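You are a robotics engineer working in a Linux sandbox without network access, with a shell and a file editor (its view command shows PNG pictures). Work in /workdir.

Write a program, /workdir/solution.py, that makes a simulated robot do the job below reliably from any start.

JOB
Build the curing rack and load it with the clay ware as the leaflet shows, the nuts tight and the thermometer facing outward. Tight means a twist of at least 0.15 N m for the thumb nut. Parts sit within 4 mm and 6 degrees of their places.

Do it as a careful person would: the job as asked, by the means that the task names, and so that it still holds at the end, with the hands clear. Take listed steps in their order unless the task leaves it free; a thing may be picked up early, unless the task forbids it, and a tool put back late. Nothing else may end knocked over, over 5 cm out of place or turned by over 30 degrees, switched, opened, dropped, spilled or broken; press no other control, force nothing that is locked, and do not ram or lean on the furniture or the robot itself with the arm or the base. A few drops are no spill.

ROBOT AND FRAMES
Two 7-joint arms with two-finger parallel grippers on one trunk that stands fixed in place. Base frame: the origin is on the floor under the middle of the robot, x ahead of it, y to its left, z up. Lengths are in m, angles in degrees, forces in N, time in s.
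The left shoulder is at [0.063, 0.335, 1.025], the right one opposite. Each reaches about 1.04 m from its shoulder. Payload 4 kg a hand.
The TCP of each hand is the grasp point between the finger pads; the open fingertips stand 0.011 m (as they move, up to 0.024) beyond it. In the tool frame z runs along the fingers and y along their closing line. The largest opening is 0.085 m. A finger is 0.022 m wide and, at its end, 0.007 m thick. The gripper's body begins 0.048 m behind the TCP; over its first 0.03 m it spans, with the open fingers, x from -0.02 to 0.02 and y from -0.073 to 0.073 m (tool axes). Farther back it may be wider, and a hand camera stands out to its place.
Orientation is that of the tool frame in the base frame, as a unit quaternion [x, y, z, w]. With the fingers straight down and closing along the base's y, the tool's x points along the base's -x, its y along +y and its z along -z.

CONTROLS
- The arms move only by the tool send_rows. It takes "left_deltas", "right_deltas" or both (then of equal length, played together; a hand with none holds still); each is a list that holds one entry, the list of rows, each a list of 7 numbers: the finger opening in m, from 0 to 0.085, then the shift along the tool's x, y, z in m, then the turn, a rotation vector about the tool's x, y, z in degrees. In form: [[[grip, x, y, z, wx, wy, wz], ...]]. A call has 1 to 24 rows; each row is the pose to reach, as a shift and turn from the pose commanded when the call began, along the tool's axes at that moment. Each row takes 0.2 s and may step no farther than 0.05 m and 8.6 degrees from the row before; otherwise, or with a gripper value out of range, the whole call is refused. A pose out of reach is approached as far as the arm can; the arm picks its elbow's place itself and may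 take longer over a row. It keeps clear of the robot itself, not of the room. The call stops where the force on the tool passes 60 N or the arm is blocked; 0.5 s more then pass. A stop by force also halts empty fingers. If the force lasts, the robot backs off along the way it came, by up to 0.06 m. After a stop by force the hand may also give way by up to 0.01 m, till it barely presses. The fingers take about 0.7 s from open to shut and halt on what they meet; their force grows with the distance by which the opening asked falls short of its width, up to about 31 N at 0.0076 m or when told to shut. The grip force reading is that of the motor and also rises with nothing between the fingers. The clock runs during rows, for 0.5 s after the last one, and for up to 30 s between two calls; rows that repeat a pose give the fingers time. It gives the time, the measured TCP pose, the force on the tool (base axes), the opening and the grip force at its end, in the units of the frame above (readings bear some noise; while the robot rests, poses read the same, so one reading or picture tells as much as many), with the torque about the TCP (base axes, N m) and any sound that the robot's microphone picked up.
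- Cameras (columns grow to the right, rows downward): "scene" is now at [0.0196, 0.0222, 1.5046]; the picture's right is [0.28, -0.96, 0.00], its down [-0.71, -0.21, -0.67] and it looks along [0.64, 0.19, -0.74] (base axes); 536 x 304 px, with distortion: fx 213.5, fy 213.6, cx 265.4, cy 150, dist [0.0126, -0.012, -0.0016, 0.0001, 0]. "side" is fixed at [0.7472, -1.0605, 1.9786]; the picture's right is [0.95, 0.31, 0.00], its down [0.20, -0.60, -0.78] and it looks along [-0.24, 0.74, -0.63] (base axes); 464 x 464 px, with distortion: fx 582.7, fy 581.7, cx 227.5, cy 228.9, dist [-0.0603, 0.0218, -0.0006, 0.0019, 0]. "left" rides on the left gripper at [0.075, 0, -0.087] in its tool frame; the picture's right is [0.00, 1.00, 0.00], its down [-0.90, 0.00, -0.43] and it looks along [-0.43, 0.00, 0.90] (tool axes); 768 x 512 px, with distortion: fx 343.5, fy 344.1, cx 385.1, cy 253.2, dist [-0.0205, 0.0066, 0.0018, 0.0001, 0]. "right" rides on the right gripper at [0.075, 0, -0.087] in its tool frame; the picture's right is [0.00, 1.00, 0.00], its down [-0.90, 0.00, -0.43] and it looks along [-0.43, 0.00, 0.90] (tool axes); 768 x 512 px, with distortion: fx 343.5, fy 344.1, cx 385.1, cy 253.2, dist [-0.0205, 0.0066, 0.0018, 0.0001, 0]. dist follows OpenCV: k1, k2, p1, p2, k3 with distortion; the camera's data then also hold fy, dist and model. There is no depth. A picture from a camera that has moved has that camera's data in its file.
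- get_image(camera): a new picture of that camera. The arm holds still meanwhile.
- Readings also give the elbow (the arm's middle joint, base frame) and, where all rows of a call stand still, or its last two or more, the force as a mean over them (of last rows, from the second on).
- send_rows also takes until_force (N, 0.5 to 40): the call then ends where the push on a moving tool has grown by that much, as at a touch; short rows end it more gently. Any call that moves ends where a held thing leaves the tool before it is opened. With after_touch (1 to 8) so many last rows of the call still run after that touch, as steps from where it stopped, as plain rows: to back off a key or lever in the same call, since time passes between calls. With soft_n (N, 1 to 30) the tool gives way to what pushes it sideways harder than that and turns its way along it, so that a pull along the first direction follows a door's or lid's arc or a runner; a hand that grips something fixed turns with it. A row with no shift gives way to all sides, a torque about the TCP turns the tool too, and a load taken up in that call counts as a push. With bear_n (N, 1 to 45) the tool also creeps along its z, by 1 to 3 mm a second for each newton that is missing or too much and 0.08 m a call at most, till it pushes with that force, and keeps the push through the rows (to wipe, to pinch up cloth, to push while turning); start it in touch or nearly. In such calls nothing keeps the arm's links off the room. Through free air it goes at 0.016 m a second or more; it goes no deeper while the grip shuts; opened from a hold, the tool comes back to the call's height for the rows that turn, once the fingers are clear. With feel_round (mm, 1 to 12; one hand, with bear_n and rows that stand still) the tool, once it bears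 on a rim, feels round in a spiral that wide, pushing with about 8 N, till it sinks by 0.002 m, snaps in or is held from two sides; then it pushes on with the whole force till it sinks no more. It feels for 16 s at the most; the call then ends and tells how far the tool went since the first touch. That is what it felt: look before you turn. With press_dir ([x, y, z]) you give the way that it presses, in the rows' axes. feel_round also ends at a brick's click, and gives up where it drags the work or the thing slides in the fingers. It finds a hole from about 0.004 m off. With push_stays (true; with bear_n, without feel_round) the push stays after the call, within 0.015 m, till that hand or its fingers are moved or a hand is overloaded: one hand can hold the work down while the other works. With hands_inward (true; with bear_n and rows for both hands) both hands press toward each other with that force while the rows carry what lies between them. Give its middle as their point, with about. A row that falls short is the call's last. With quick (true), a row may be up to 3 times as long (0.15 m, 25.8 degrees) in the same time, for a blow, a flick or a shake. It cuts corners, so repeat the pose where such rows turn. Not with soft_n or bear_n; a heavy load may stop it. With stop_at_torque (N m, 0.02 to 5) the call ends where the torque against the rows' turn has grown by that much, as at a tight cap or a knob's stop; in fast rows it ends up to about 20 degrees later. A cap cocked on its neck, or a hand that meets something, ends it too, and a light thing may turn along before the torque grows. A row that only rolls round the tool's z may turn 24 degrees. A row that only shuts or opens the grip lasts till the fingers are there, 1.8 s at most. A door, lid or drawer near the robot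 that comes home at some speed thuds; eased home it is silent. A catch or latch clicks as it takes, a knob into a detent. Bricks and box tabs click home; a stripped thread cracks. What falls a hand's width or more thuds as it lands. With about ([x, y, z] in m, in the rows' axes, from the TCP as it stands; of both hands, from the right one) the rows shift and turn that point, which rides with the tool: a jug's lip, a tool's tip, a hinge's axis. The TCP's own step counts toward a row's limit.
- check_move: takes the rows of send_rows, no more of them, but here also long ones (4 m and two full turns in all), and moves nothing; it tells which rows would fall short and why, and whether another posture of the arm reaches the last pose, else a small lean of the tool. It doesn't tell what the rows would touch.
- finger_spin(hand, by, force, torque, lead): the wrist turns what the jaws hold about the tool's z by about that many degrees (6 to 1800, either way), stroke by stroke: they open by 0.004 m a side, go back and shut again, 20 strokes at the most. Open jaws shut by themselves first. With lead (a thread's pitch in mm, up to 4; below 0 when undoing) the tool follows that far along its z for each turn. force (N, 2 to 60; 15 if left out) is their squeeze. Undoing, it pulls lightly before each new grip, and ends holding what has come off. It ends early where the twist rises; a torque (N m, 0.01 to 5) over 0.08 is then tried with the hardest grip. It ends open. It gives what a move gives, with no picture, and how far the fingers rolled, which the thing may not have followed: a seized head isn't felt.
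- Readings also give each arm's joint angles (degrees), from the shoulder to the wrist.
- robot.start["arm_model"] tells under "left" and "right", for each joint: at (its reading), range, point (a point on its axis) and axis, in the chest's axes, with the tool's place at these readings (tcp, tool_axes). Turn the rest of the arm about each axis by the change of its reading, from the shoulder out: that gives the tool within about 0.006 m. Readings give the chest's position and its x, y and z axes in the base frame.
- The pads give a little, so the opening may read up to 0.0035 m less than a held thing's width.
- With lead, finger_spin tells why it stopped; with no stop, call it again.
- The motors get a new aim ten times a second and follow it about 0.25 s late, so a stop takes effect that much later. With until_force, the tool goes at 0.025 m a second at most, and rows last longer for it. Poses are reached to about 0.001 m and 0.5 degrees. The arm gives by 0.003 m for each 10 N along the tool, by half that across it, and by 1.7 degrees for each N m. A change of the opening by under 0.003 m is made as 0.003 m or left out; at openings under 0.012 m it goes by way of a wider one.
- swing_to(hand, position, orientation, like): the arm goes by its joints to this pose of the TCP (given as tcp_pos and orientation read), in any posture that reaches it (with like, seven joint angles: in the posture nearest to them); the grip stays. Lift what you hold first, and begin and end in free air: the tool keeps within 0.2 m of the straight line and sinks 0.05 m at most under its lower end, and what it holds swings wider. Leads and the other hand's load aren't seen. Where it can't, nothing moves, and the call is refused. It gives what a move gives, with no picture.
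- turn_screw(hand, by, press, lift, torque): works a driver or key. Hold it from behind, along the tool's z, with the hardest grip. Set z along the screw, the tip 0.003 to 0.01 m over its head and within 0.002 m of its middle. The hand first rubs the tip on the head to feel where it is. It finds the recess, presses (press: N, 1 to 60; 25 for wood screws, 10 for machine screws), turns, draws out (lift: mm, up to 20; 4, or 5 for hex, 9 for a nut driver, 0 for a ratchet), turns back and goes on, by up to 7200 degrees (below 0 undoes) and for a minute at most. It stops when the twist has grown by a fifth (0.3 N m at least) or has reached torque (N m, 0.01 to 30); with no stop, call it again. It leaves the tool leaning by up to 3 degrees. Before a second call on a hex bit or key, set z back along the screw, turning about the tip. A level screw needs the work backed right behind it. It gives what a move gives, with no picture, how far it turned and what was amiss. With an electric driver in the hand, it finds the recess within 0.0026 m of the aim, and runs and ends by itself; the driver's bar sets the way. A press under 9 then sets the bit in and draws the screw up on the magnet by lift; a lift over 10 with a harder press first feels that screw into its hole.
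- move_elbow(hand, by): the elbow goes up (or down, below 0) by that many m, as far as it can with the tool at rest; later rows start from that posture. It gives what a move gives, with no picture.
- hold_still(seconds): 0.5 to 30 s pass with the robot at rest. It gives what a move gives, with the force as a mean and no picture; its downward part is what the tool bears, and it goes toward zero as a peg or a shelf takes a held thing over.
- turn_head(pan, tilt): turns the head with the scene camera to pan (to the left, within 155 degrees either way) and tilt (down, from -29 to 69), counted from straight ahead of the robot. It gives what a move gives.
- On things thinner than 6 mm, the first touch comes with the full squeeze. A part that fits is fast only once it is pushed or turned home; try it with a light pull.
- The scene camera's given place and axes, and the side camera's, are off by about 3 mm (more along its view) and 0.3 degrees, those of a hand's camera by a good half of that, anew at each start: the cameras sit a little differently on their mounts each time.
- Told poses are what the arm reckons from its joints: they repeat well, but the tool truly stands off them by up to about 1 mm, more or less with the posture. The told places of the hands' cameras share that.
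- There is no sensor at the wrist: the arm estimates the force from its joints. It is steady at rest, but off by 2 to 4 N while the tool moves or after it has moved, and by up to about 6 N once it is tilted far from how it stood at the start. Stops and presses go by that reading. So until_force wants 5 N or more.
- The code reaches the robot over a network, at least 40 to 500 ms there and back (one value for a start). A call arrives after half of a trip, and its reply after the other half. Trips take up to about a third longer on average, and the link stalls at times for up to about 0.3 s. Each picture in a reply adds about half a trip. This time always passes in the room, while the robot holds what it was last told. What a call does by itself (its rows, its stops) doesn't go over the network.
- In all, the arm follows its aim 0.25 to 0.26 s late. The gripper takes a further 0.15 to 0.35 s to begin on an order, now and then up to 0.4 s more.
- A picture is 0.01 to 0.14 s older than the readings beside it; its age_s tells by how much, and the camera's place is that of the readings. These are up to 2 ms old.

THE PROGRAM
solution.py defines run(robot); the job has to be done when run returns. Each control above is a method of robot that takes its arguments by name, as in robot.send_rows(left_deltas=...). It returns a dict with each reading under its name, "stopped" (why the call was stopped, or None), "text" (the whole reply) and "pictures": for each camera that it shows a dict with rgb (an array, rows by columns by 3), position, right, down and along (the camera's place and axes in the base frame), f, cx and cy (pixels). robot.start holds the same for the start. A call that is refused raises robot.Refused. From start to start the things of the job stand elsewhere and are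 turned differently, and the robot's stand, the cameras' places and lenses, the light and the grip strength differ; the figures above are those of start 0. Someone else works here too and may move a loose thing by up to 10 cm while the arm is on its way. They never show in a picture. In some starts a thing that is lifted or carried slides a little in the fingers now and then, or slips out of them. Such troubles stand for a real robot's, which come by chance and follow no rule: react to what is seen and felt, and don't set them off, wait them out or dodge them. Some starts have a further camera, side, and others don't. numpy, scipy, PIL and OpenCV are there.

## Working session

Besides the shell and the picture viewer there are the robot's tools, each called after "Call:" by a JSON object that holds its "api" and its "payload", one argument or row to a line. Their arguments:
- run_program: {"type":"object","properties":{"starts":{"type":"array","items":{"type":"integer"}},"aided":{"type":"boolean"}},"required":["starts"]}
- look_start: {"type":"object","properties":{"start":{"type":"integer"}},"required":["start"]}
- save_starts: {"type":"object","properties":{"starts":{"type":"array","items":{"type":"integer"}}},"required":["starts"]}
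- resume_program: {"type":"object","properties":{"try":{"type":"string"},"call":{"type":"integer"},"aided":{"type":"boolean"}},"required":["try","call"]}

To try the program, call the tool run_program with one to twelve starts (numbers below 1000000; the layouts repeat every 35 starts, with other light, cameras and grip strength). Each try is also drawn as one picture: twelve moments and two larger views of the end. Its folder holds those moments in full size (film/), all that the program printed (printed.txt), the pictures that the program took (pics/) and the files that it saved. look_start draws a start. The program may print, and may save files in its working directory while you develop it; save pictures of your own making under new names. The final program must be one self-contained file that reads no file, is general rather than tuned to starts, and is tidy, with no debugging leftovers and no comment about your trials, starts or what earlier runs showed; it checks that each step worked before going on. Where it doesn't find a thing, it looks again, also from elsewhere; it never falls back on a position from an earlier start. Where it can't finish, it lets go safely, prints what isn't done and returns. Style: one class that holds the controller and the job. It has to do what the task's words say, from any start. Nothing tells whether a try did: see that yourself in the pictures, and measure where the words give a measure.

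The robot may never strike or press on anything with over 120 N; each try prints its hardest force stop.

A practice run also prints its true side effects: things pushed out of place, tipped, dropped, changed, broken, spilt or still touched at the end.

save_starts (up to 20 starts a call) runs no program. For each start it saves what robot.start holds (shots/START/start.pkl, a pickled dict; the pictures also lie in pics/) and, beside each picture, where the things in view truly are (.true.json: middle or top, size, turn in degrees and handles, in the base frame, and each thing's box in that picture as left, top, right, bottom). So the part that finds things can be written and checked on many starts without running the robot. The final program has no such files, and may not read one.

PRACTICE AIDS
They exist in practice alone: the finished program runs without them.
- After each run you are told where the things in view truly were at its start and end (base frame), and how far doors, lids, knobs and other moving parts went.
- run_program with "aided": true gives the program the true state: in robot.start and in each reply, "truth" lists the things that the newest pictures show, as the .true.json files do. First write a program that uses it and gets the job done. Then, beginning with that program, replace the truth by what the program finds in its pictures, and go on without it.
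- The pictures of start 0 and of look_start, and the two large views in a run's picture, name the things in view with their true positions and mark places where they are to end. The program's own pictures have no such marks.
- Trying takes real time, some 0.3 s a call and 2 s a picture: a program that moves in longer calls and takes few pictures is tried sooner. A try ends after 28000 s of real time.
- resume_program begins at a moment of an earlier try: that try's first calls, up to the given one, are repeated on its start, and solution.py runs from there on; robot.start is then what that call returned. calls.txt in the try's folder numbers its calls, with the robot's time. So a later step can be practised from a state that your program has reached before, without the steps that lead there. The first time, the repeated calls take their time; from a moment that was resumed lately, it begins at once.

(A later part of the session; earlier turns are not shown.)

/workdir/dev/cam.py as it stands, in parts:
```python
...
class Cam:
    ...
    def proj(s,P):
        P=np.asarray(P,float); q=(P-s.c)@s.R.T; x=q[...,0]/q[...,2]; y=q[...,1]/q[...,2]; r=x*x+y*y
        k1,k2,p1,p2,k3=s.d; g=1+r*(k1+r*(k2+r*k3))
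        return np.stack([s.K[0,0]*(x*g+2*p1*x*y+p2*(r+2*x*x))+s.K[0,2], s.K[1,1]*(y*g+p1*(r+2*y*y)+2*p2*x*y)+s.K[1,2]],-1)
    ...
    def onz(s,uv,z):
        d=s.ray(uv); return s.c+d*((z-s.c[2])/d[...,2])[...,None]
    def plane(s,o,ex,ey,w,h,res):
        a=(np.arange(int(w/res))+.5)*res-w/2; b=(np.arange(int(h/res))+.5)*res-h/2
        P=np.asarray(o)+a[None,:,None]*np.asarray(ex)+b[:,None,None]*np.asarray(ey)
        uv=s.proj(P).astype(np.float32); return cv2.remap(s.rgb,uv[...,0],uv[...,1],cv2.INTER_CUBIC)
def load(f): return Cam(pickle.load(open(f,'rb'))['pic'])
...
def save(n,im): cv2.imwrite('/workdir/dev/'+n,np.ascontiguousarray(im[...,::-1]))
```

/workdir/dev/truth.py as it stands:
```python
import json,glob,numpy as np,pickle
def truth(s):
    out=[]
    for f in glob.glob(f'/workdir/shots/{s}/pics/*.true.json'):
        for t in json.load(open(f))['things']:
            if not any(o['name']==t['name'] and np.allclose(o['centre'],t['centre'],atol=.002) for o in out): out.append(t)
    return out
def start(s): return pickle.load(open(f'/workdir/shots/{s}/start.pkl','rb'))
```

View /workdir/dev/a.png

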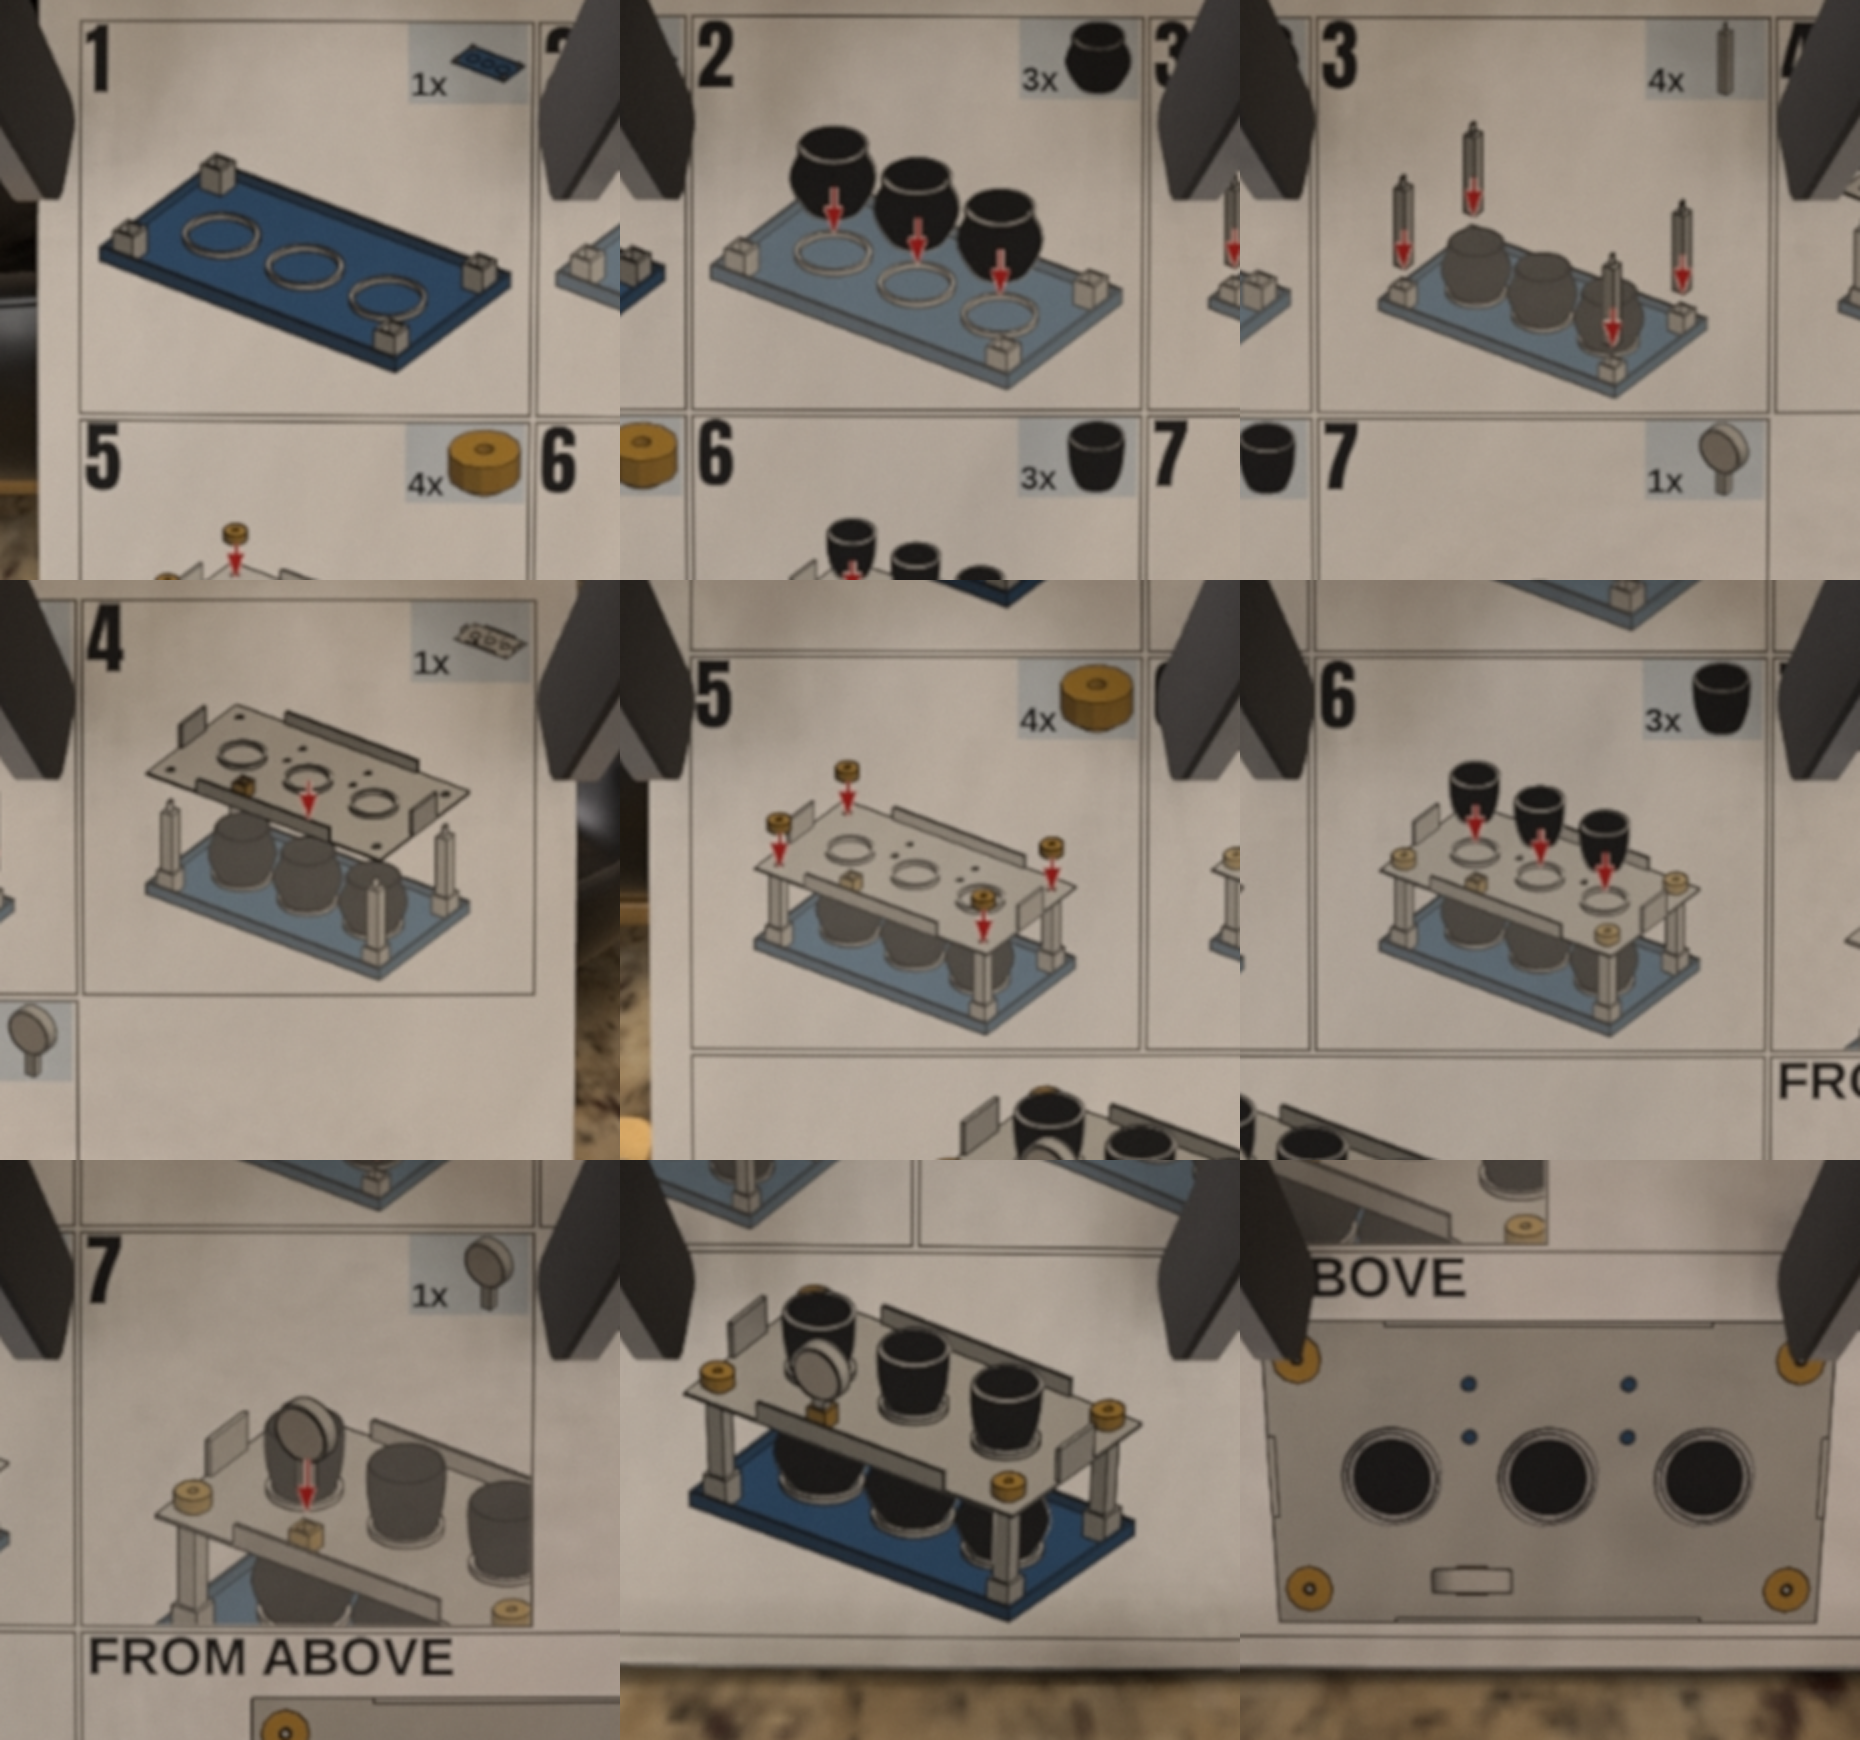

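View /workdir/dev/b.png

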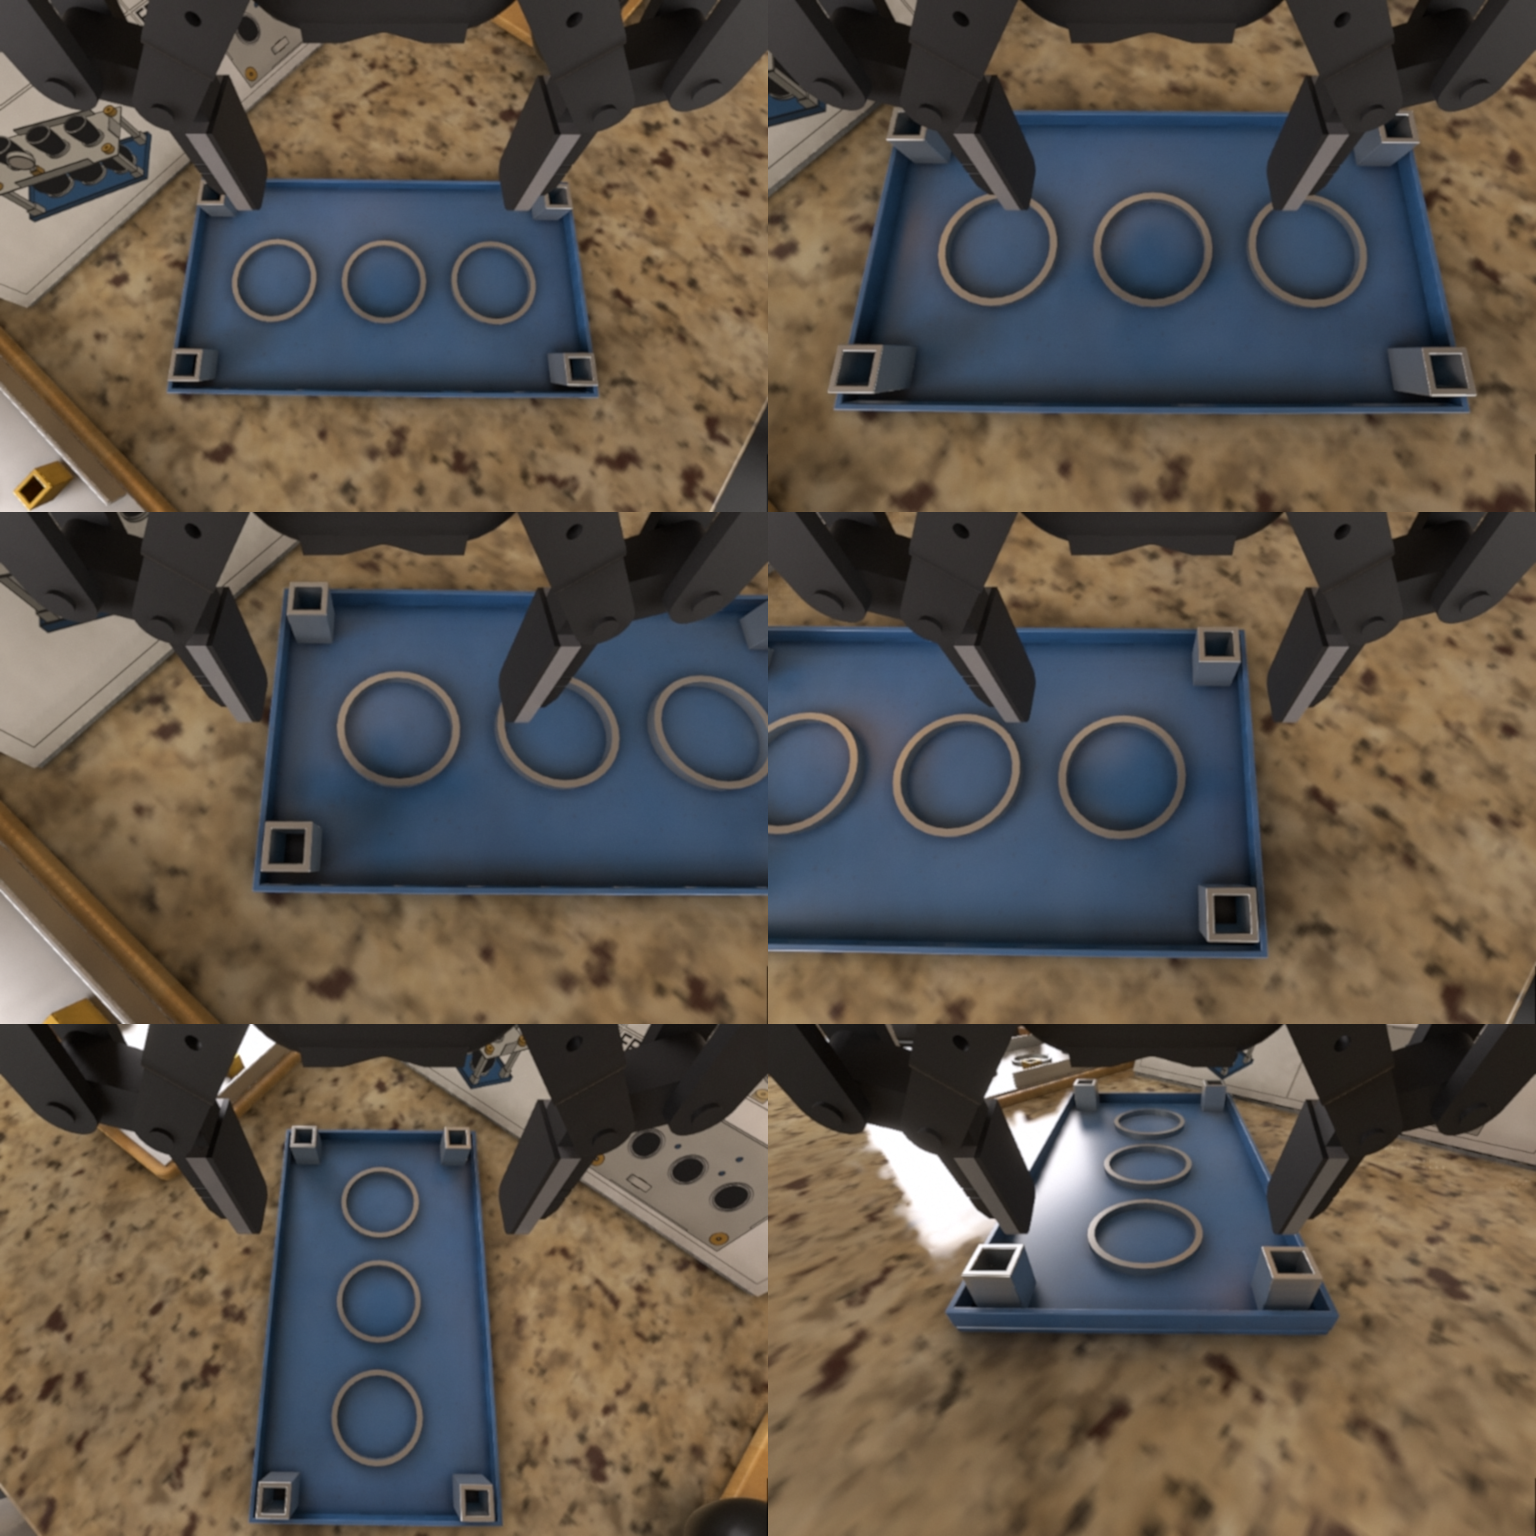

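View /workdir/dev/c.png

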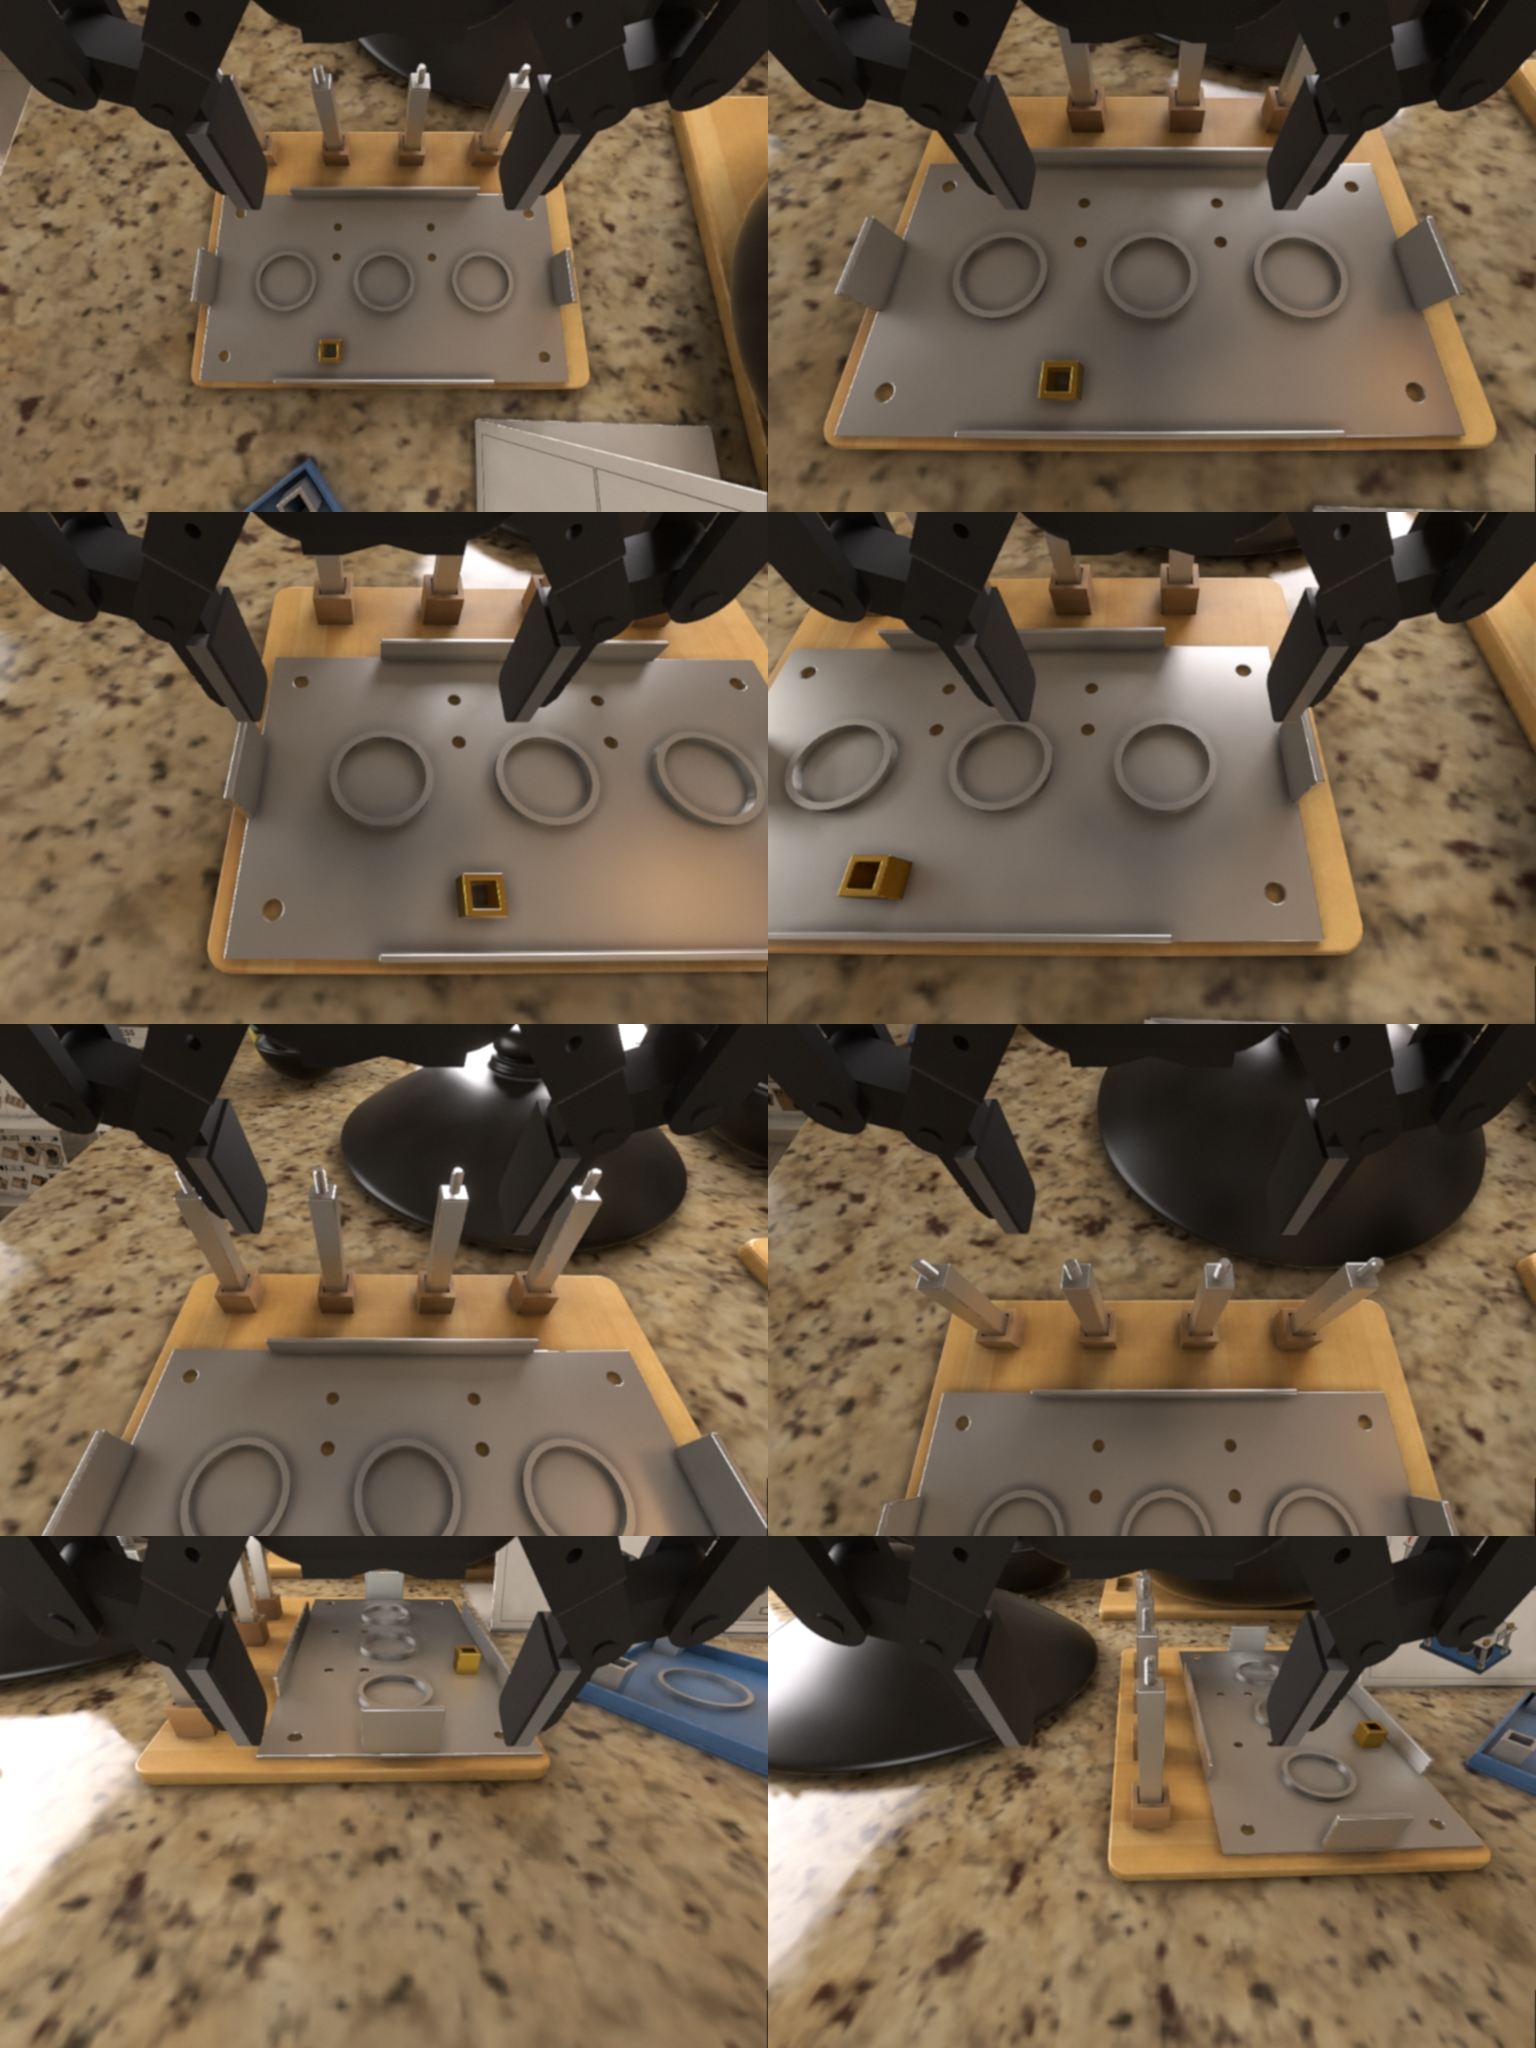

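View /workdir/dev/d.png

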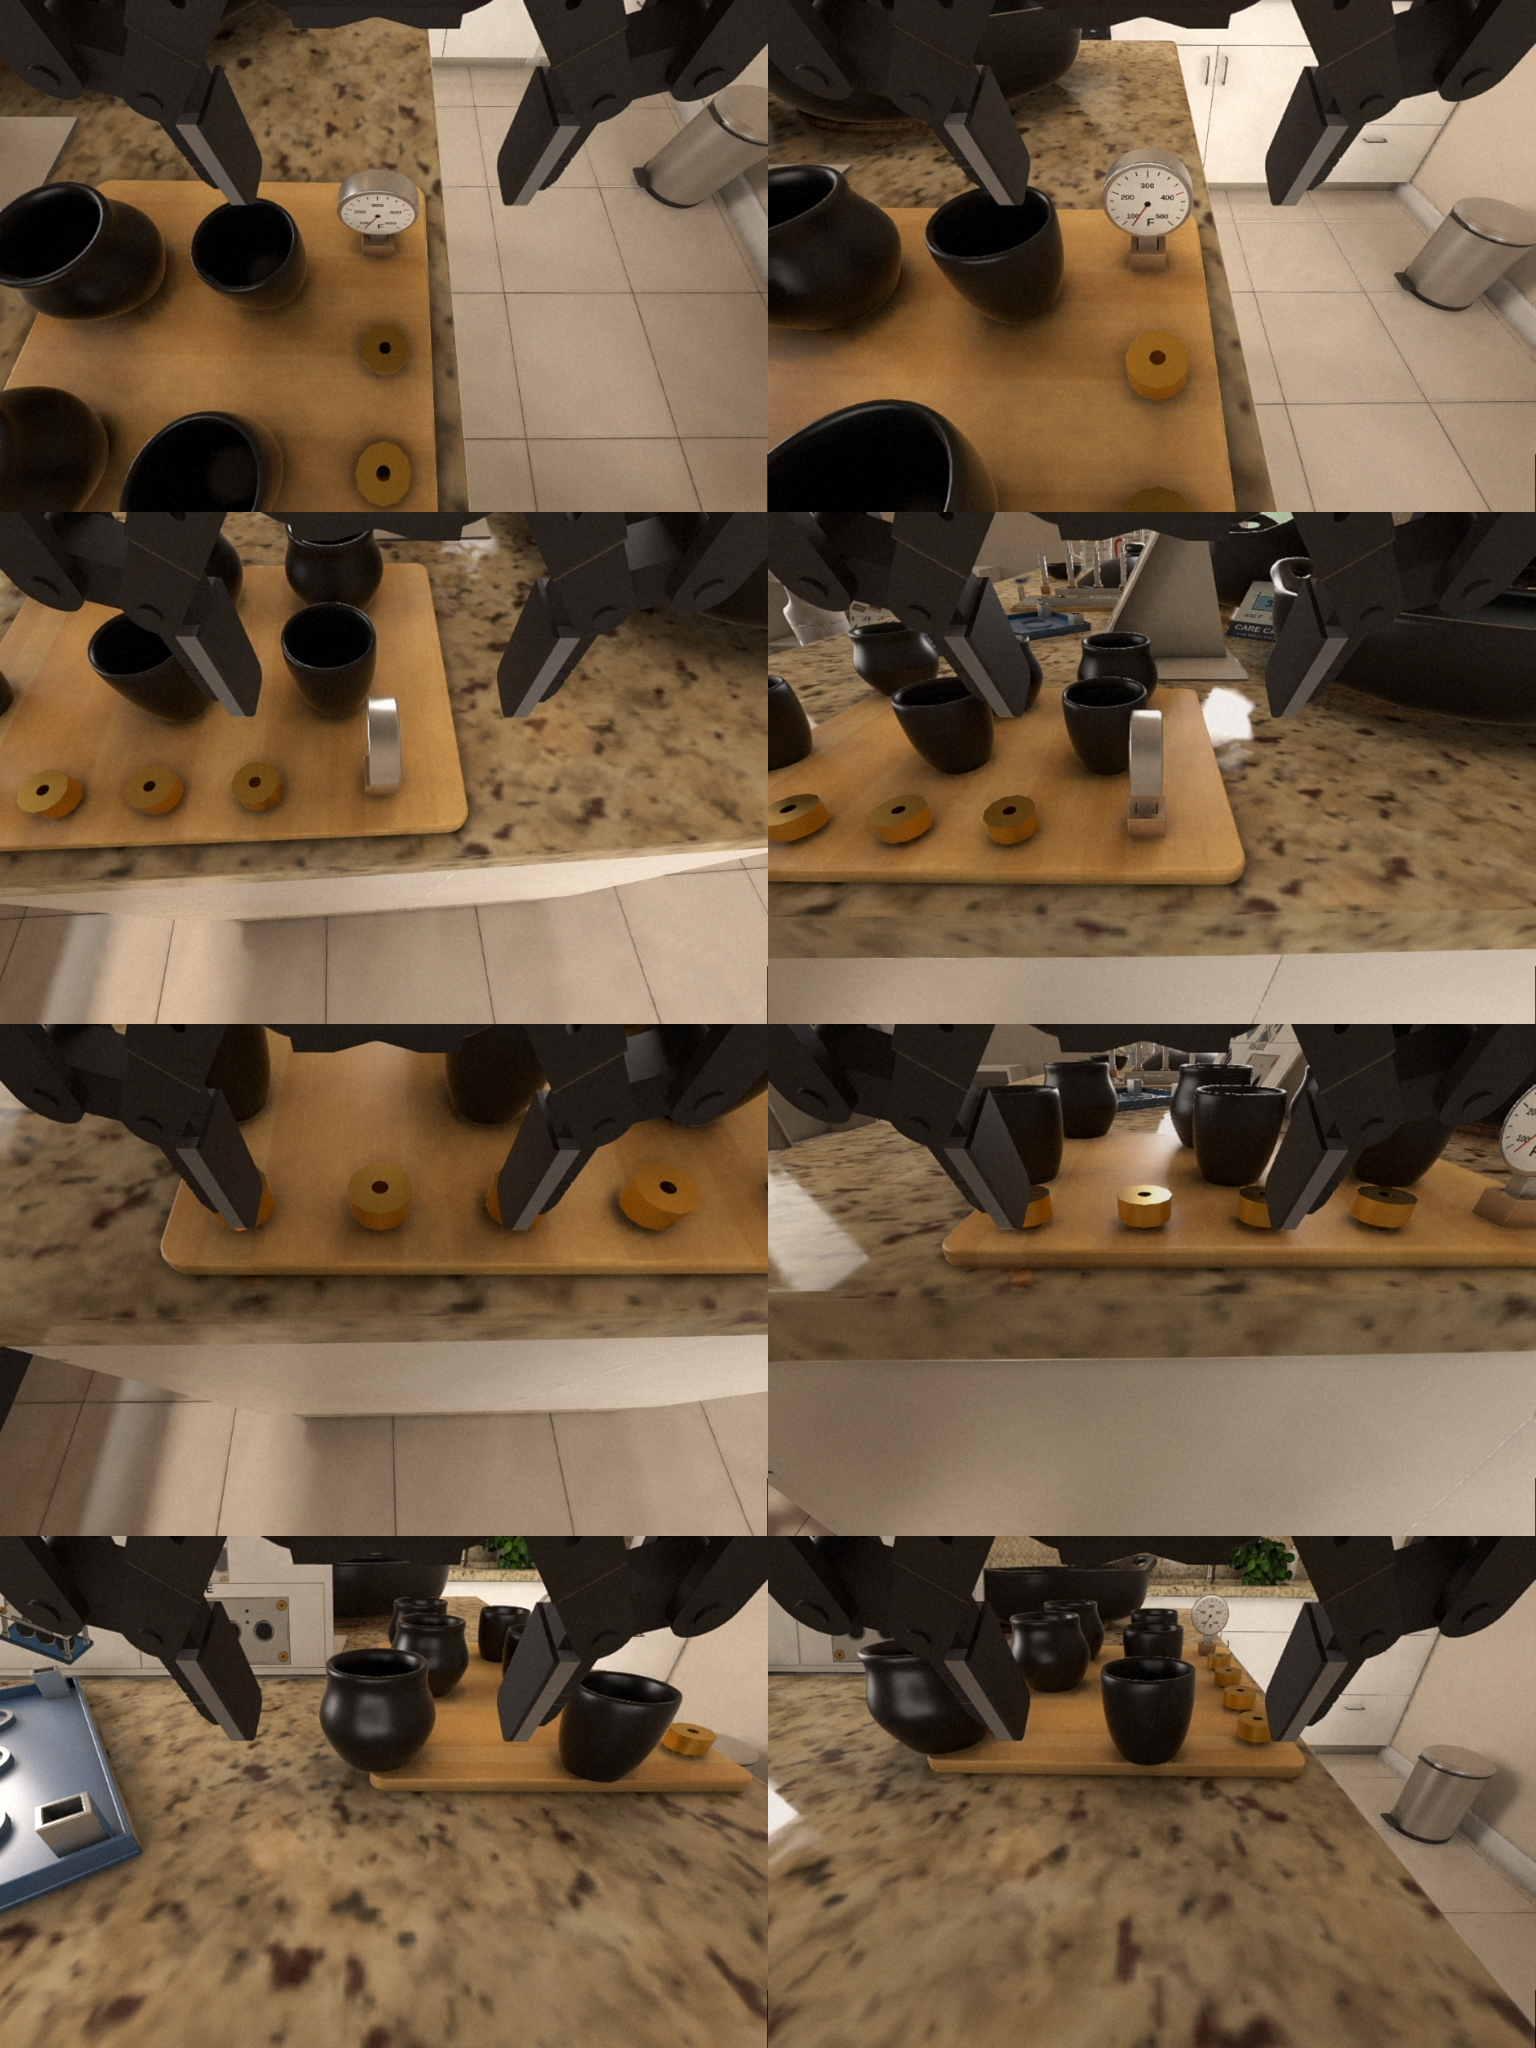

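```bash
cd /workdir/dev; cat > ba.py <<'E'
from cam import *
from scipy.spatial.transform import Rotation as Rot
import itertools,sys
def corr(c,x):
    import copy; d=copy.copy(c); d.c=c.c+x[:3]@c.R; d.R=Rot.from_rotvec(x[3:6]).as_matrix()@c.R; return d
def ba(cams,verbose=True):
    sift=cv2.SIFT_create(3000,contrastThreshold=0.01); F=[]
    for c in cams:
        g=cv2.cvtColor(c.rgb,cv2.COLOR_RGB2GRAY)
        m=np.full(g.shape,255,np.uint8); m[290:]=0; m[290:460,280:490]=255
        k,d=sift.detectAndCompute(g,m); F.append((np.array([p.pt for p in k]),d))
    M=[]
    for i,j in itertools.combinations(range(len(cams)),2):
        mm=cv2.BFMatcher().knnMatch(F[i][1],F[j][1],k=2); mm=[a for a,b in mm if a.distance<.7*b.distance]
        if len(mm)<8: continue
        a=F[i][0][[m.queryIdx for m in mm]]; b=F[j][0][[m.trainIdx for m in mm]]
        ok=np.linalg.norm(cams[i].onz(a,.915)-cams[j].onz(b,.915),axis=1)<.008
        if ok.sum()>=8: M.append((i,j,a[ok],b[ok]))
    def res(x):
        C=[corr(c,x) for c in cams]
        return np.concatenate([(C[j].proj(C[i].onz(a,.915))-b).ravel() for i,j,a,b in M])
    r=least_squares(res,np.zeros(6),loss='cauchy',f_scale=.7,x_scale=[.001]*3+[.003]*3)
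    if verbose: print(len(M),len(r.fun)//2,'med before',np.median(abs(res(np.zeros(6)))),'after',np.median(abs(r.fun)),r.x[:3]*1000,np.degrees(r.x[3:]))
    return r.x
if __name__=='__main__':
    D='/workdir/runs/006_start0/'
    L=[load(D+n+'.pkl') for n in 'pan0 pan1 pan2 pan3 pan4 pan5 deck0 deck1 deck4 post2 post1'.split()]+[load('/workdir/runs/005_start0/'+n+'.pkl') for n in 'lf0 lf1 deck0 deck1 deck2 deck3'.split()]
    x=ba(L); np.save('xl0.npy',x)
    ba(L[:6]); ba(L[6:])
E
python3 ba.py; python3 -c "
from truth import *
from scipy.spatial.transform import Rotation as Rot
for s in range(6):
  st=start(s)
  for h in ('left','right'):
    p=st['pictures'][h]; R=Rot.from_quat(st[h+'_orientation']).as_matrix()
    print(s,h,np.round(R.T@(p['position']-st[h+'_tcp_pos']),4),np.round(R.T@p['right'],3),np.round(R.T@p['along'],4),p['cx'],p['cy'],p['dist'])
"
```

```text
81 8231 med before 0.7124113854534073 after 0.2949696870701075 [ 0.31520356  0.83400254 -2.05997608] [-0.05674299  0.07118642  0.07609782]
13 1484 med before 0.7117632856414957 after 0.2826777862589722 [ 0.200852    0.79206368 -2.0975296 ] [-0.04139065  0.04946122  0.00577823]
40 4255 med before 0.615454823604523 after 0.3024682561827774 [ 0.34279248  0.83158306 -1.91520967] [-0.04217957  0.07282631  0.10366018]
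0 left [ 0.0742 -0.0006 -0.0876] [0.002 1.    0.   ] [-4.301e-01  5.000e-04  9.028e-01] 385.1 253.2 [-0.0205  0.0066  0.0018  0.0001  0.    ]
0 right [ 0.0753 -0.0008 -0.0869] [ 0.     1.    -0.001] [-4.303e-01  7.000e-04  9.027e-01] 385.1 253.2 [-0.0205  0.0066  0.0018  0.0001  0.    ]
1 left [ 0.0747 -0.0005 -0.0874] [0.002 1.    0.   ] [-4.312e-01  5.000e-04  9.023e-01] 385.1 253.2 [-0.0205  0.0066  0.0018  0.0001  0.    ]
1 right [ 0.0754 -0.0003 -0.0868] [0.001 1.    0.   ] [-4.315e-01  2.000e-04  9.021e-01] 385.1 253.2 [-0.0205  0.0066  0.0018  0.0001  0.    ]
2 left [ 0.0742  0.0004 -0.0875] [0.001 1.    0.   ] [-4.309e-01  5.000e-04  9.024e-01] 385.1 253.2 [-0.0205  0.0066  0.0018  0.0001  0.    ]
2 right [ 0.0746 -0.0006 -0.0871] [-0.     1.    -0.001] [-4.310e-01  7.000e-04  9.024e-01] 385.1 253.2 [-0.0205  0.0066  0.0018  0.0001  0.    ]
3 left [ 0.0751  0.001  -0.0877] [-0.  1. -0.] [-4.297e-01  3.000e-04  9.031e-01] 385.1 253.2 [-0.0205  0.0066  0.0018  0.0001  0.    ]
3 right [ 0.0744  0.0007 -0.0865] [-0.001  1.    -0.   ] [-4.305e-01 -2.000e-04  9.026e-01] 385.1 253.2 [-0.0205  0.0066  0.0018  0.0001  0.    ]
4 left [ 0.075   0.0008 -0.0874] [-0.  1. -0.] [-4.316e-01  2.000e-04  9.020e-01] 385.1 253.2 [-0.0205  0.0066  0.0018  0.0001  0.    ]
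4 right [ 0.0746  0.0003 -0.0871] [-0.001  1.    -0.001] [-4.304e-01  4.000e-04  9.026e-01] 385.1 253.2 [-0.0205  0.0066  0.0018  0.0001  0.    ]
5 left [ 0.0755 -0.001  -0.0877] [ 0.     1.    -0.001] [-4.306e-01  7.000e-04  9.025e-01] 385.1 253.2 [-0.0205  0.0066  0.0018  0.0001  0.    ]
5 right [ 0.0761  0.0003 -0.0868] [ 0.001  1.    -0.   ] [-4.307e-01  7.000e-04  9.025e-01] 385.1 253.2 [-0.0205  0.0066  0.0018  0.0001  0.    ]
```

```bash
cd /workdir/dev; python3 -c "
import pickle,numpy as np,glob
from scipy.spatial.transform import Rotation as Rot
from truth import *
d=pickle.load(open('/workdir/runs/006_start0/pan0.pkl','rb')); print(d['r'].keys()); print(d['r']['truth'][:2]); print({k:v for k,v in d['pic'].items() if k!='rgb'})
"; cat /workdir/runs/006_start0/printed.txt; python3 -c "
import sys; sys.path.insert(0,'/workdir/dev')
from truth import *
import cv2
from scipy.spatial.transform import Rotation as Rot
ims=[]
A=[]
for s in range(36):
  st=start(s)
  for h in ('left','right'):
    p=st['pictures'][h]; R=Rot.from_quat(st[h+'_orientation']).as_matrix()
    A.append(R.T@(p['position']-st[h+'_tcp_pos']))
A=np.array(A); print(A.mean(0),A.std(0))
for s in (0,1,2,6,8,27):
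  st=start(s); ims.append(np.hstack([st['pictures']['left']['rgb'],st['pictures']['right']['rgb']])[::-1,::-1])
cv2.imwrite('/workdir/dev/a.png',cv2.resize(np.vstack([np.hstack(ims[i:i+2]) for i in (0,2,4)]),None,fx=.6,fy=.6,interpolation=cv2.INTER_AREA)[...,::-1])
"
```

```text
dict_keys(['stopped', 'text', 'taken', 'truth'])
[{'name': 'blue oven pan', 'centre': [0.466, 0.192, 0.929], 'size': [0.3, 0.165, 0.028], 'yaw': -140.0, 'tilt': 0, 'foot_top_z': [0.915, 0.943]}, {'name': 'upper deck', 'centre': [0.584, 0.494, 0.941], 'size': [0.3, 0.165, 0.032], 'yaw': 2.0, 'tilt': 0, 'foot_top_z': [0.925, 0.957]}]
{'position': array([0.4329, 0.234 , 1.1793]), 'right': array([ 7.645e-01,  6.446e-01, -1.000e-04]), 'down': array([ 0.621 , -0.7364,  0.2684]), 'along': array([ 0.1729, -0.2052, -0.9633]), 'f': 343.5, 'cx': 385.1, 'cy': 253.2, 'fy': 344.1, 'dist': array([-0.0205,  0.0066,  0.0018,  0.0001,  0.    ]), 'model': 'radial', 'age_s': 0.024}
[ 0.07500286  0.00010241 -0.0872333 ] [0.00052641 0.00059723 0.00036069]
```

View /workdir/dev/a.png

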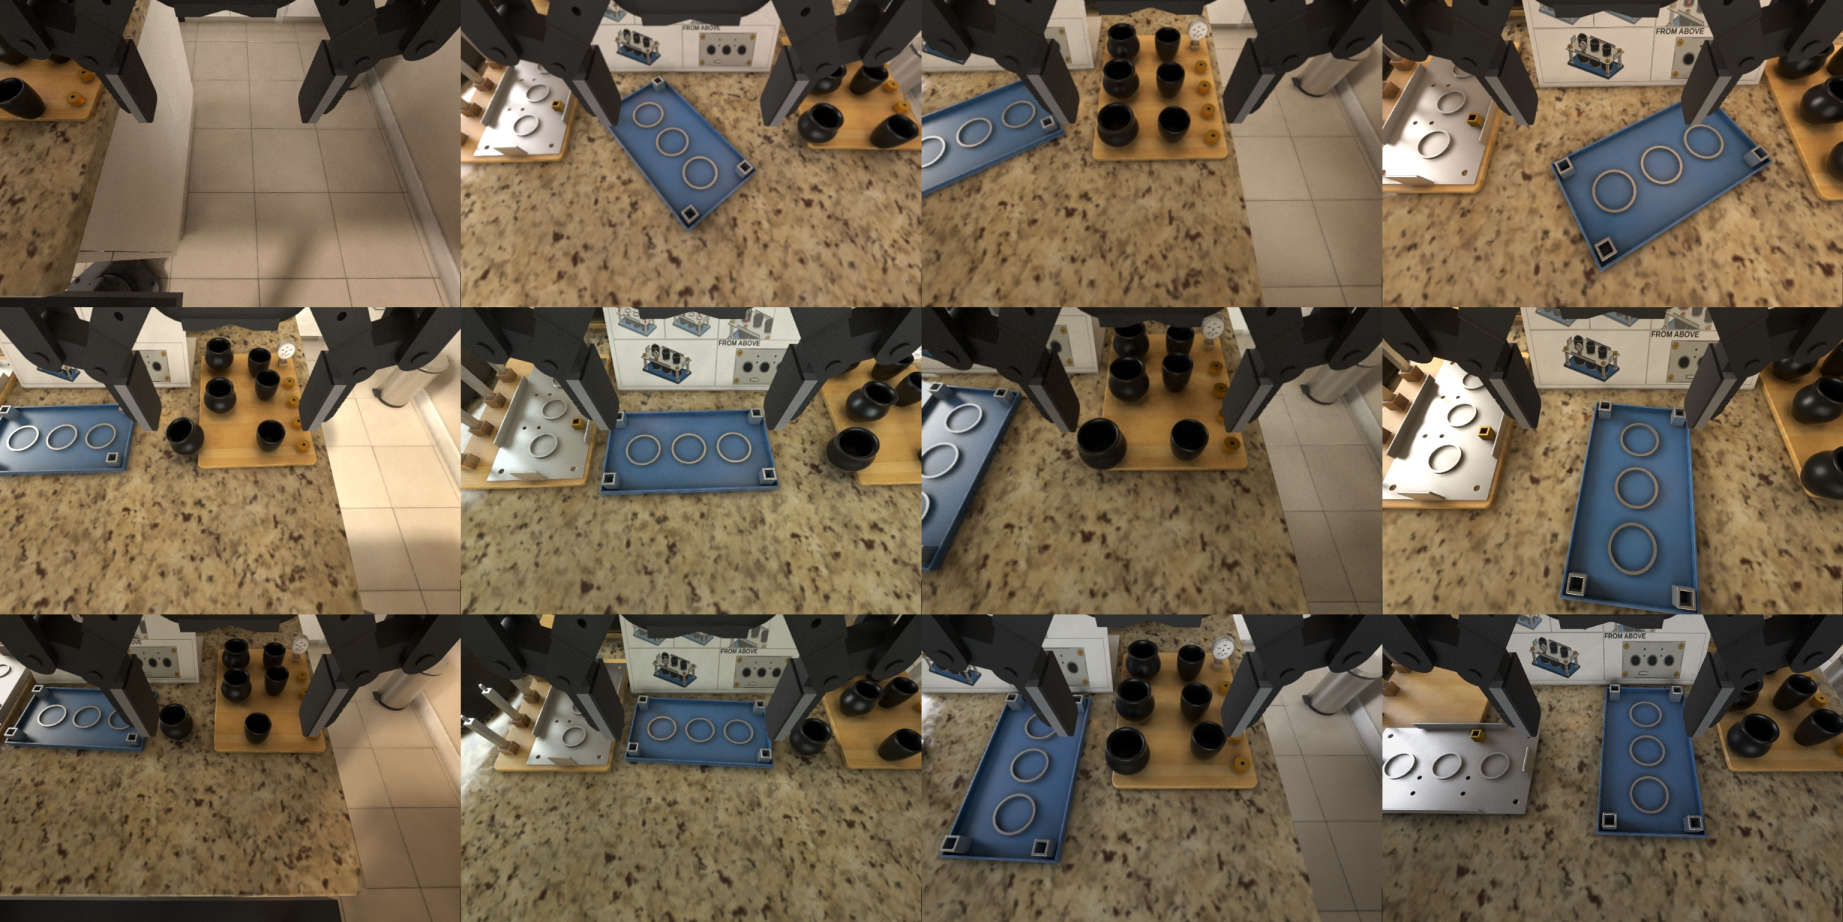

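```bash
cd /workdir/dev; cat > m1.py <<'E'
from ba import *
D='/workdir/runs/006_start0/'
x=np.load('xl0.npy')
L={n:corr(load(D+n+'.pkl'),x) for n in 'pan0 pan1 pan2 pan3 pan4 pan5 deck0 deck1 deck2 deck3 deck4 post0 post1 post2'.split()}
def fr(yaw):
    a=np.radians(yaw); return np.array([np.cos(a),np.sin(a),0]),np.array([-np.sin(a),np.cos(a),0])
def grid(im,res,step=.005):
    im=im.copy(); h,w=im.shape[:2]
    for k in range(-40,41):
        u=int(w/2+k*step/res); v=int(h/2+k*step/res)
        if 0<=u<w: cv2.line(im,(u,0),(u,8 if k%2 else 16),(255,0,0),1)
        if 0<=v<h: cv2.line(im,(0,v),(8 if k%2 else 16,v),(255,0,0),1)
    return im
if __name__=='__main__':
    ex,ey=fr(-140); o=np.array([.466,.192,.943])
    r1=[grid(L[n].plane(o+ex*a+ey*b,ex,-ey,.04,.04,.0001),.0001) for n,a,b in (('pan3',.134,-.067),('pan2',-.134,-.067),('pan3',.134,.067),('pan4',.134,.067))]
    ex,ey=fr(2); o=np.array([.584,.494,.927])
    r2=[grid(L[n].plane(o+ex*a+ey*b+[0,0,z],ex,-ey,.04,.04,.0001),.0001) for n,a,b,z in (('deck2',-.134,-.067,0),('deck3',.134,-.067,0),('deck2',-.04,-.06,.016),('deck1',-.04,-.06,.016))]
    save('a.png',np.vstack([np.hstack(r1),np.hstack(r2)]))
E
python3 m1.py
```

```text
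(no output)
```

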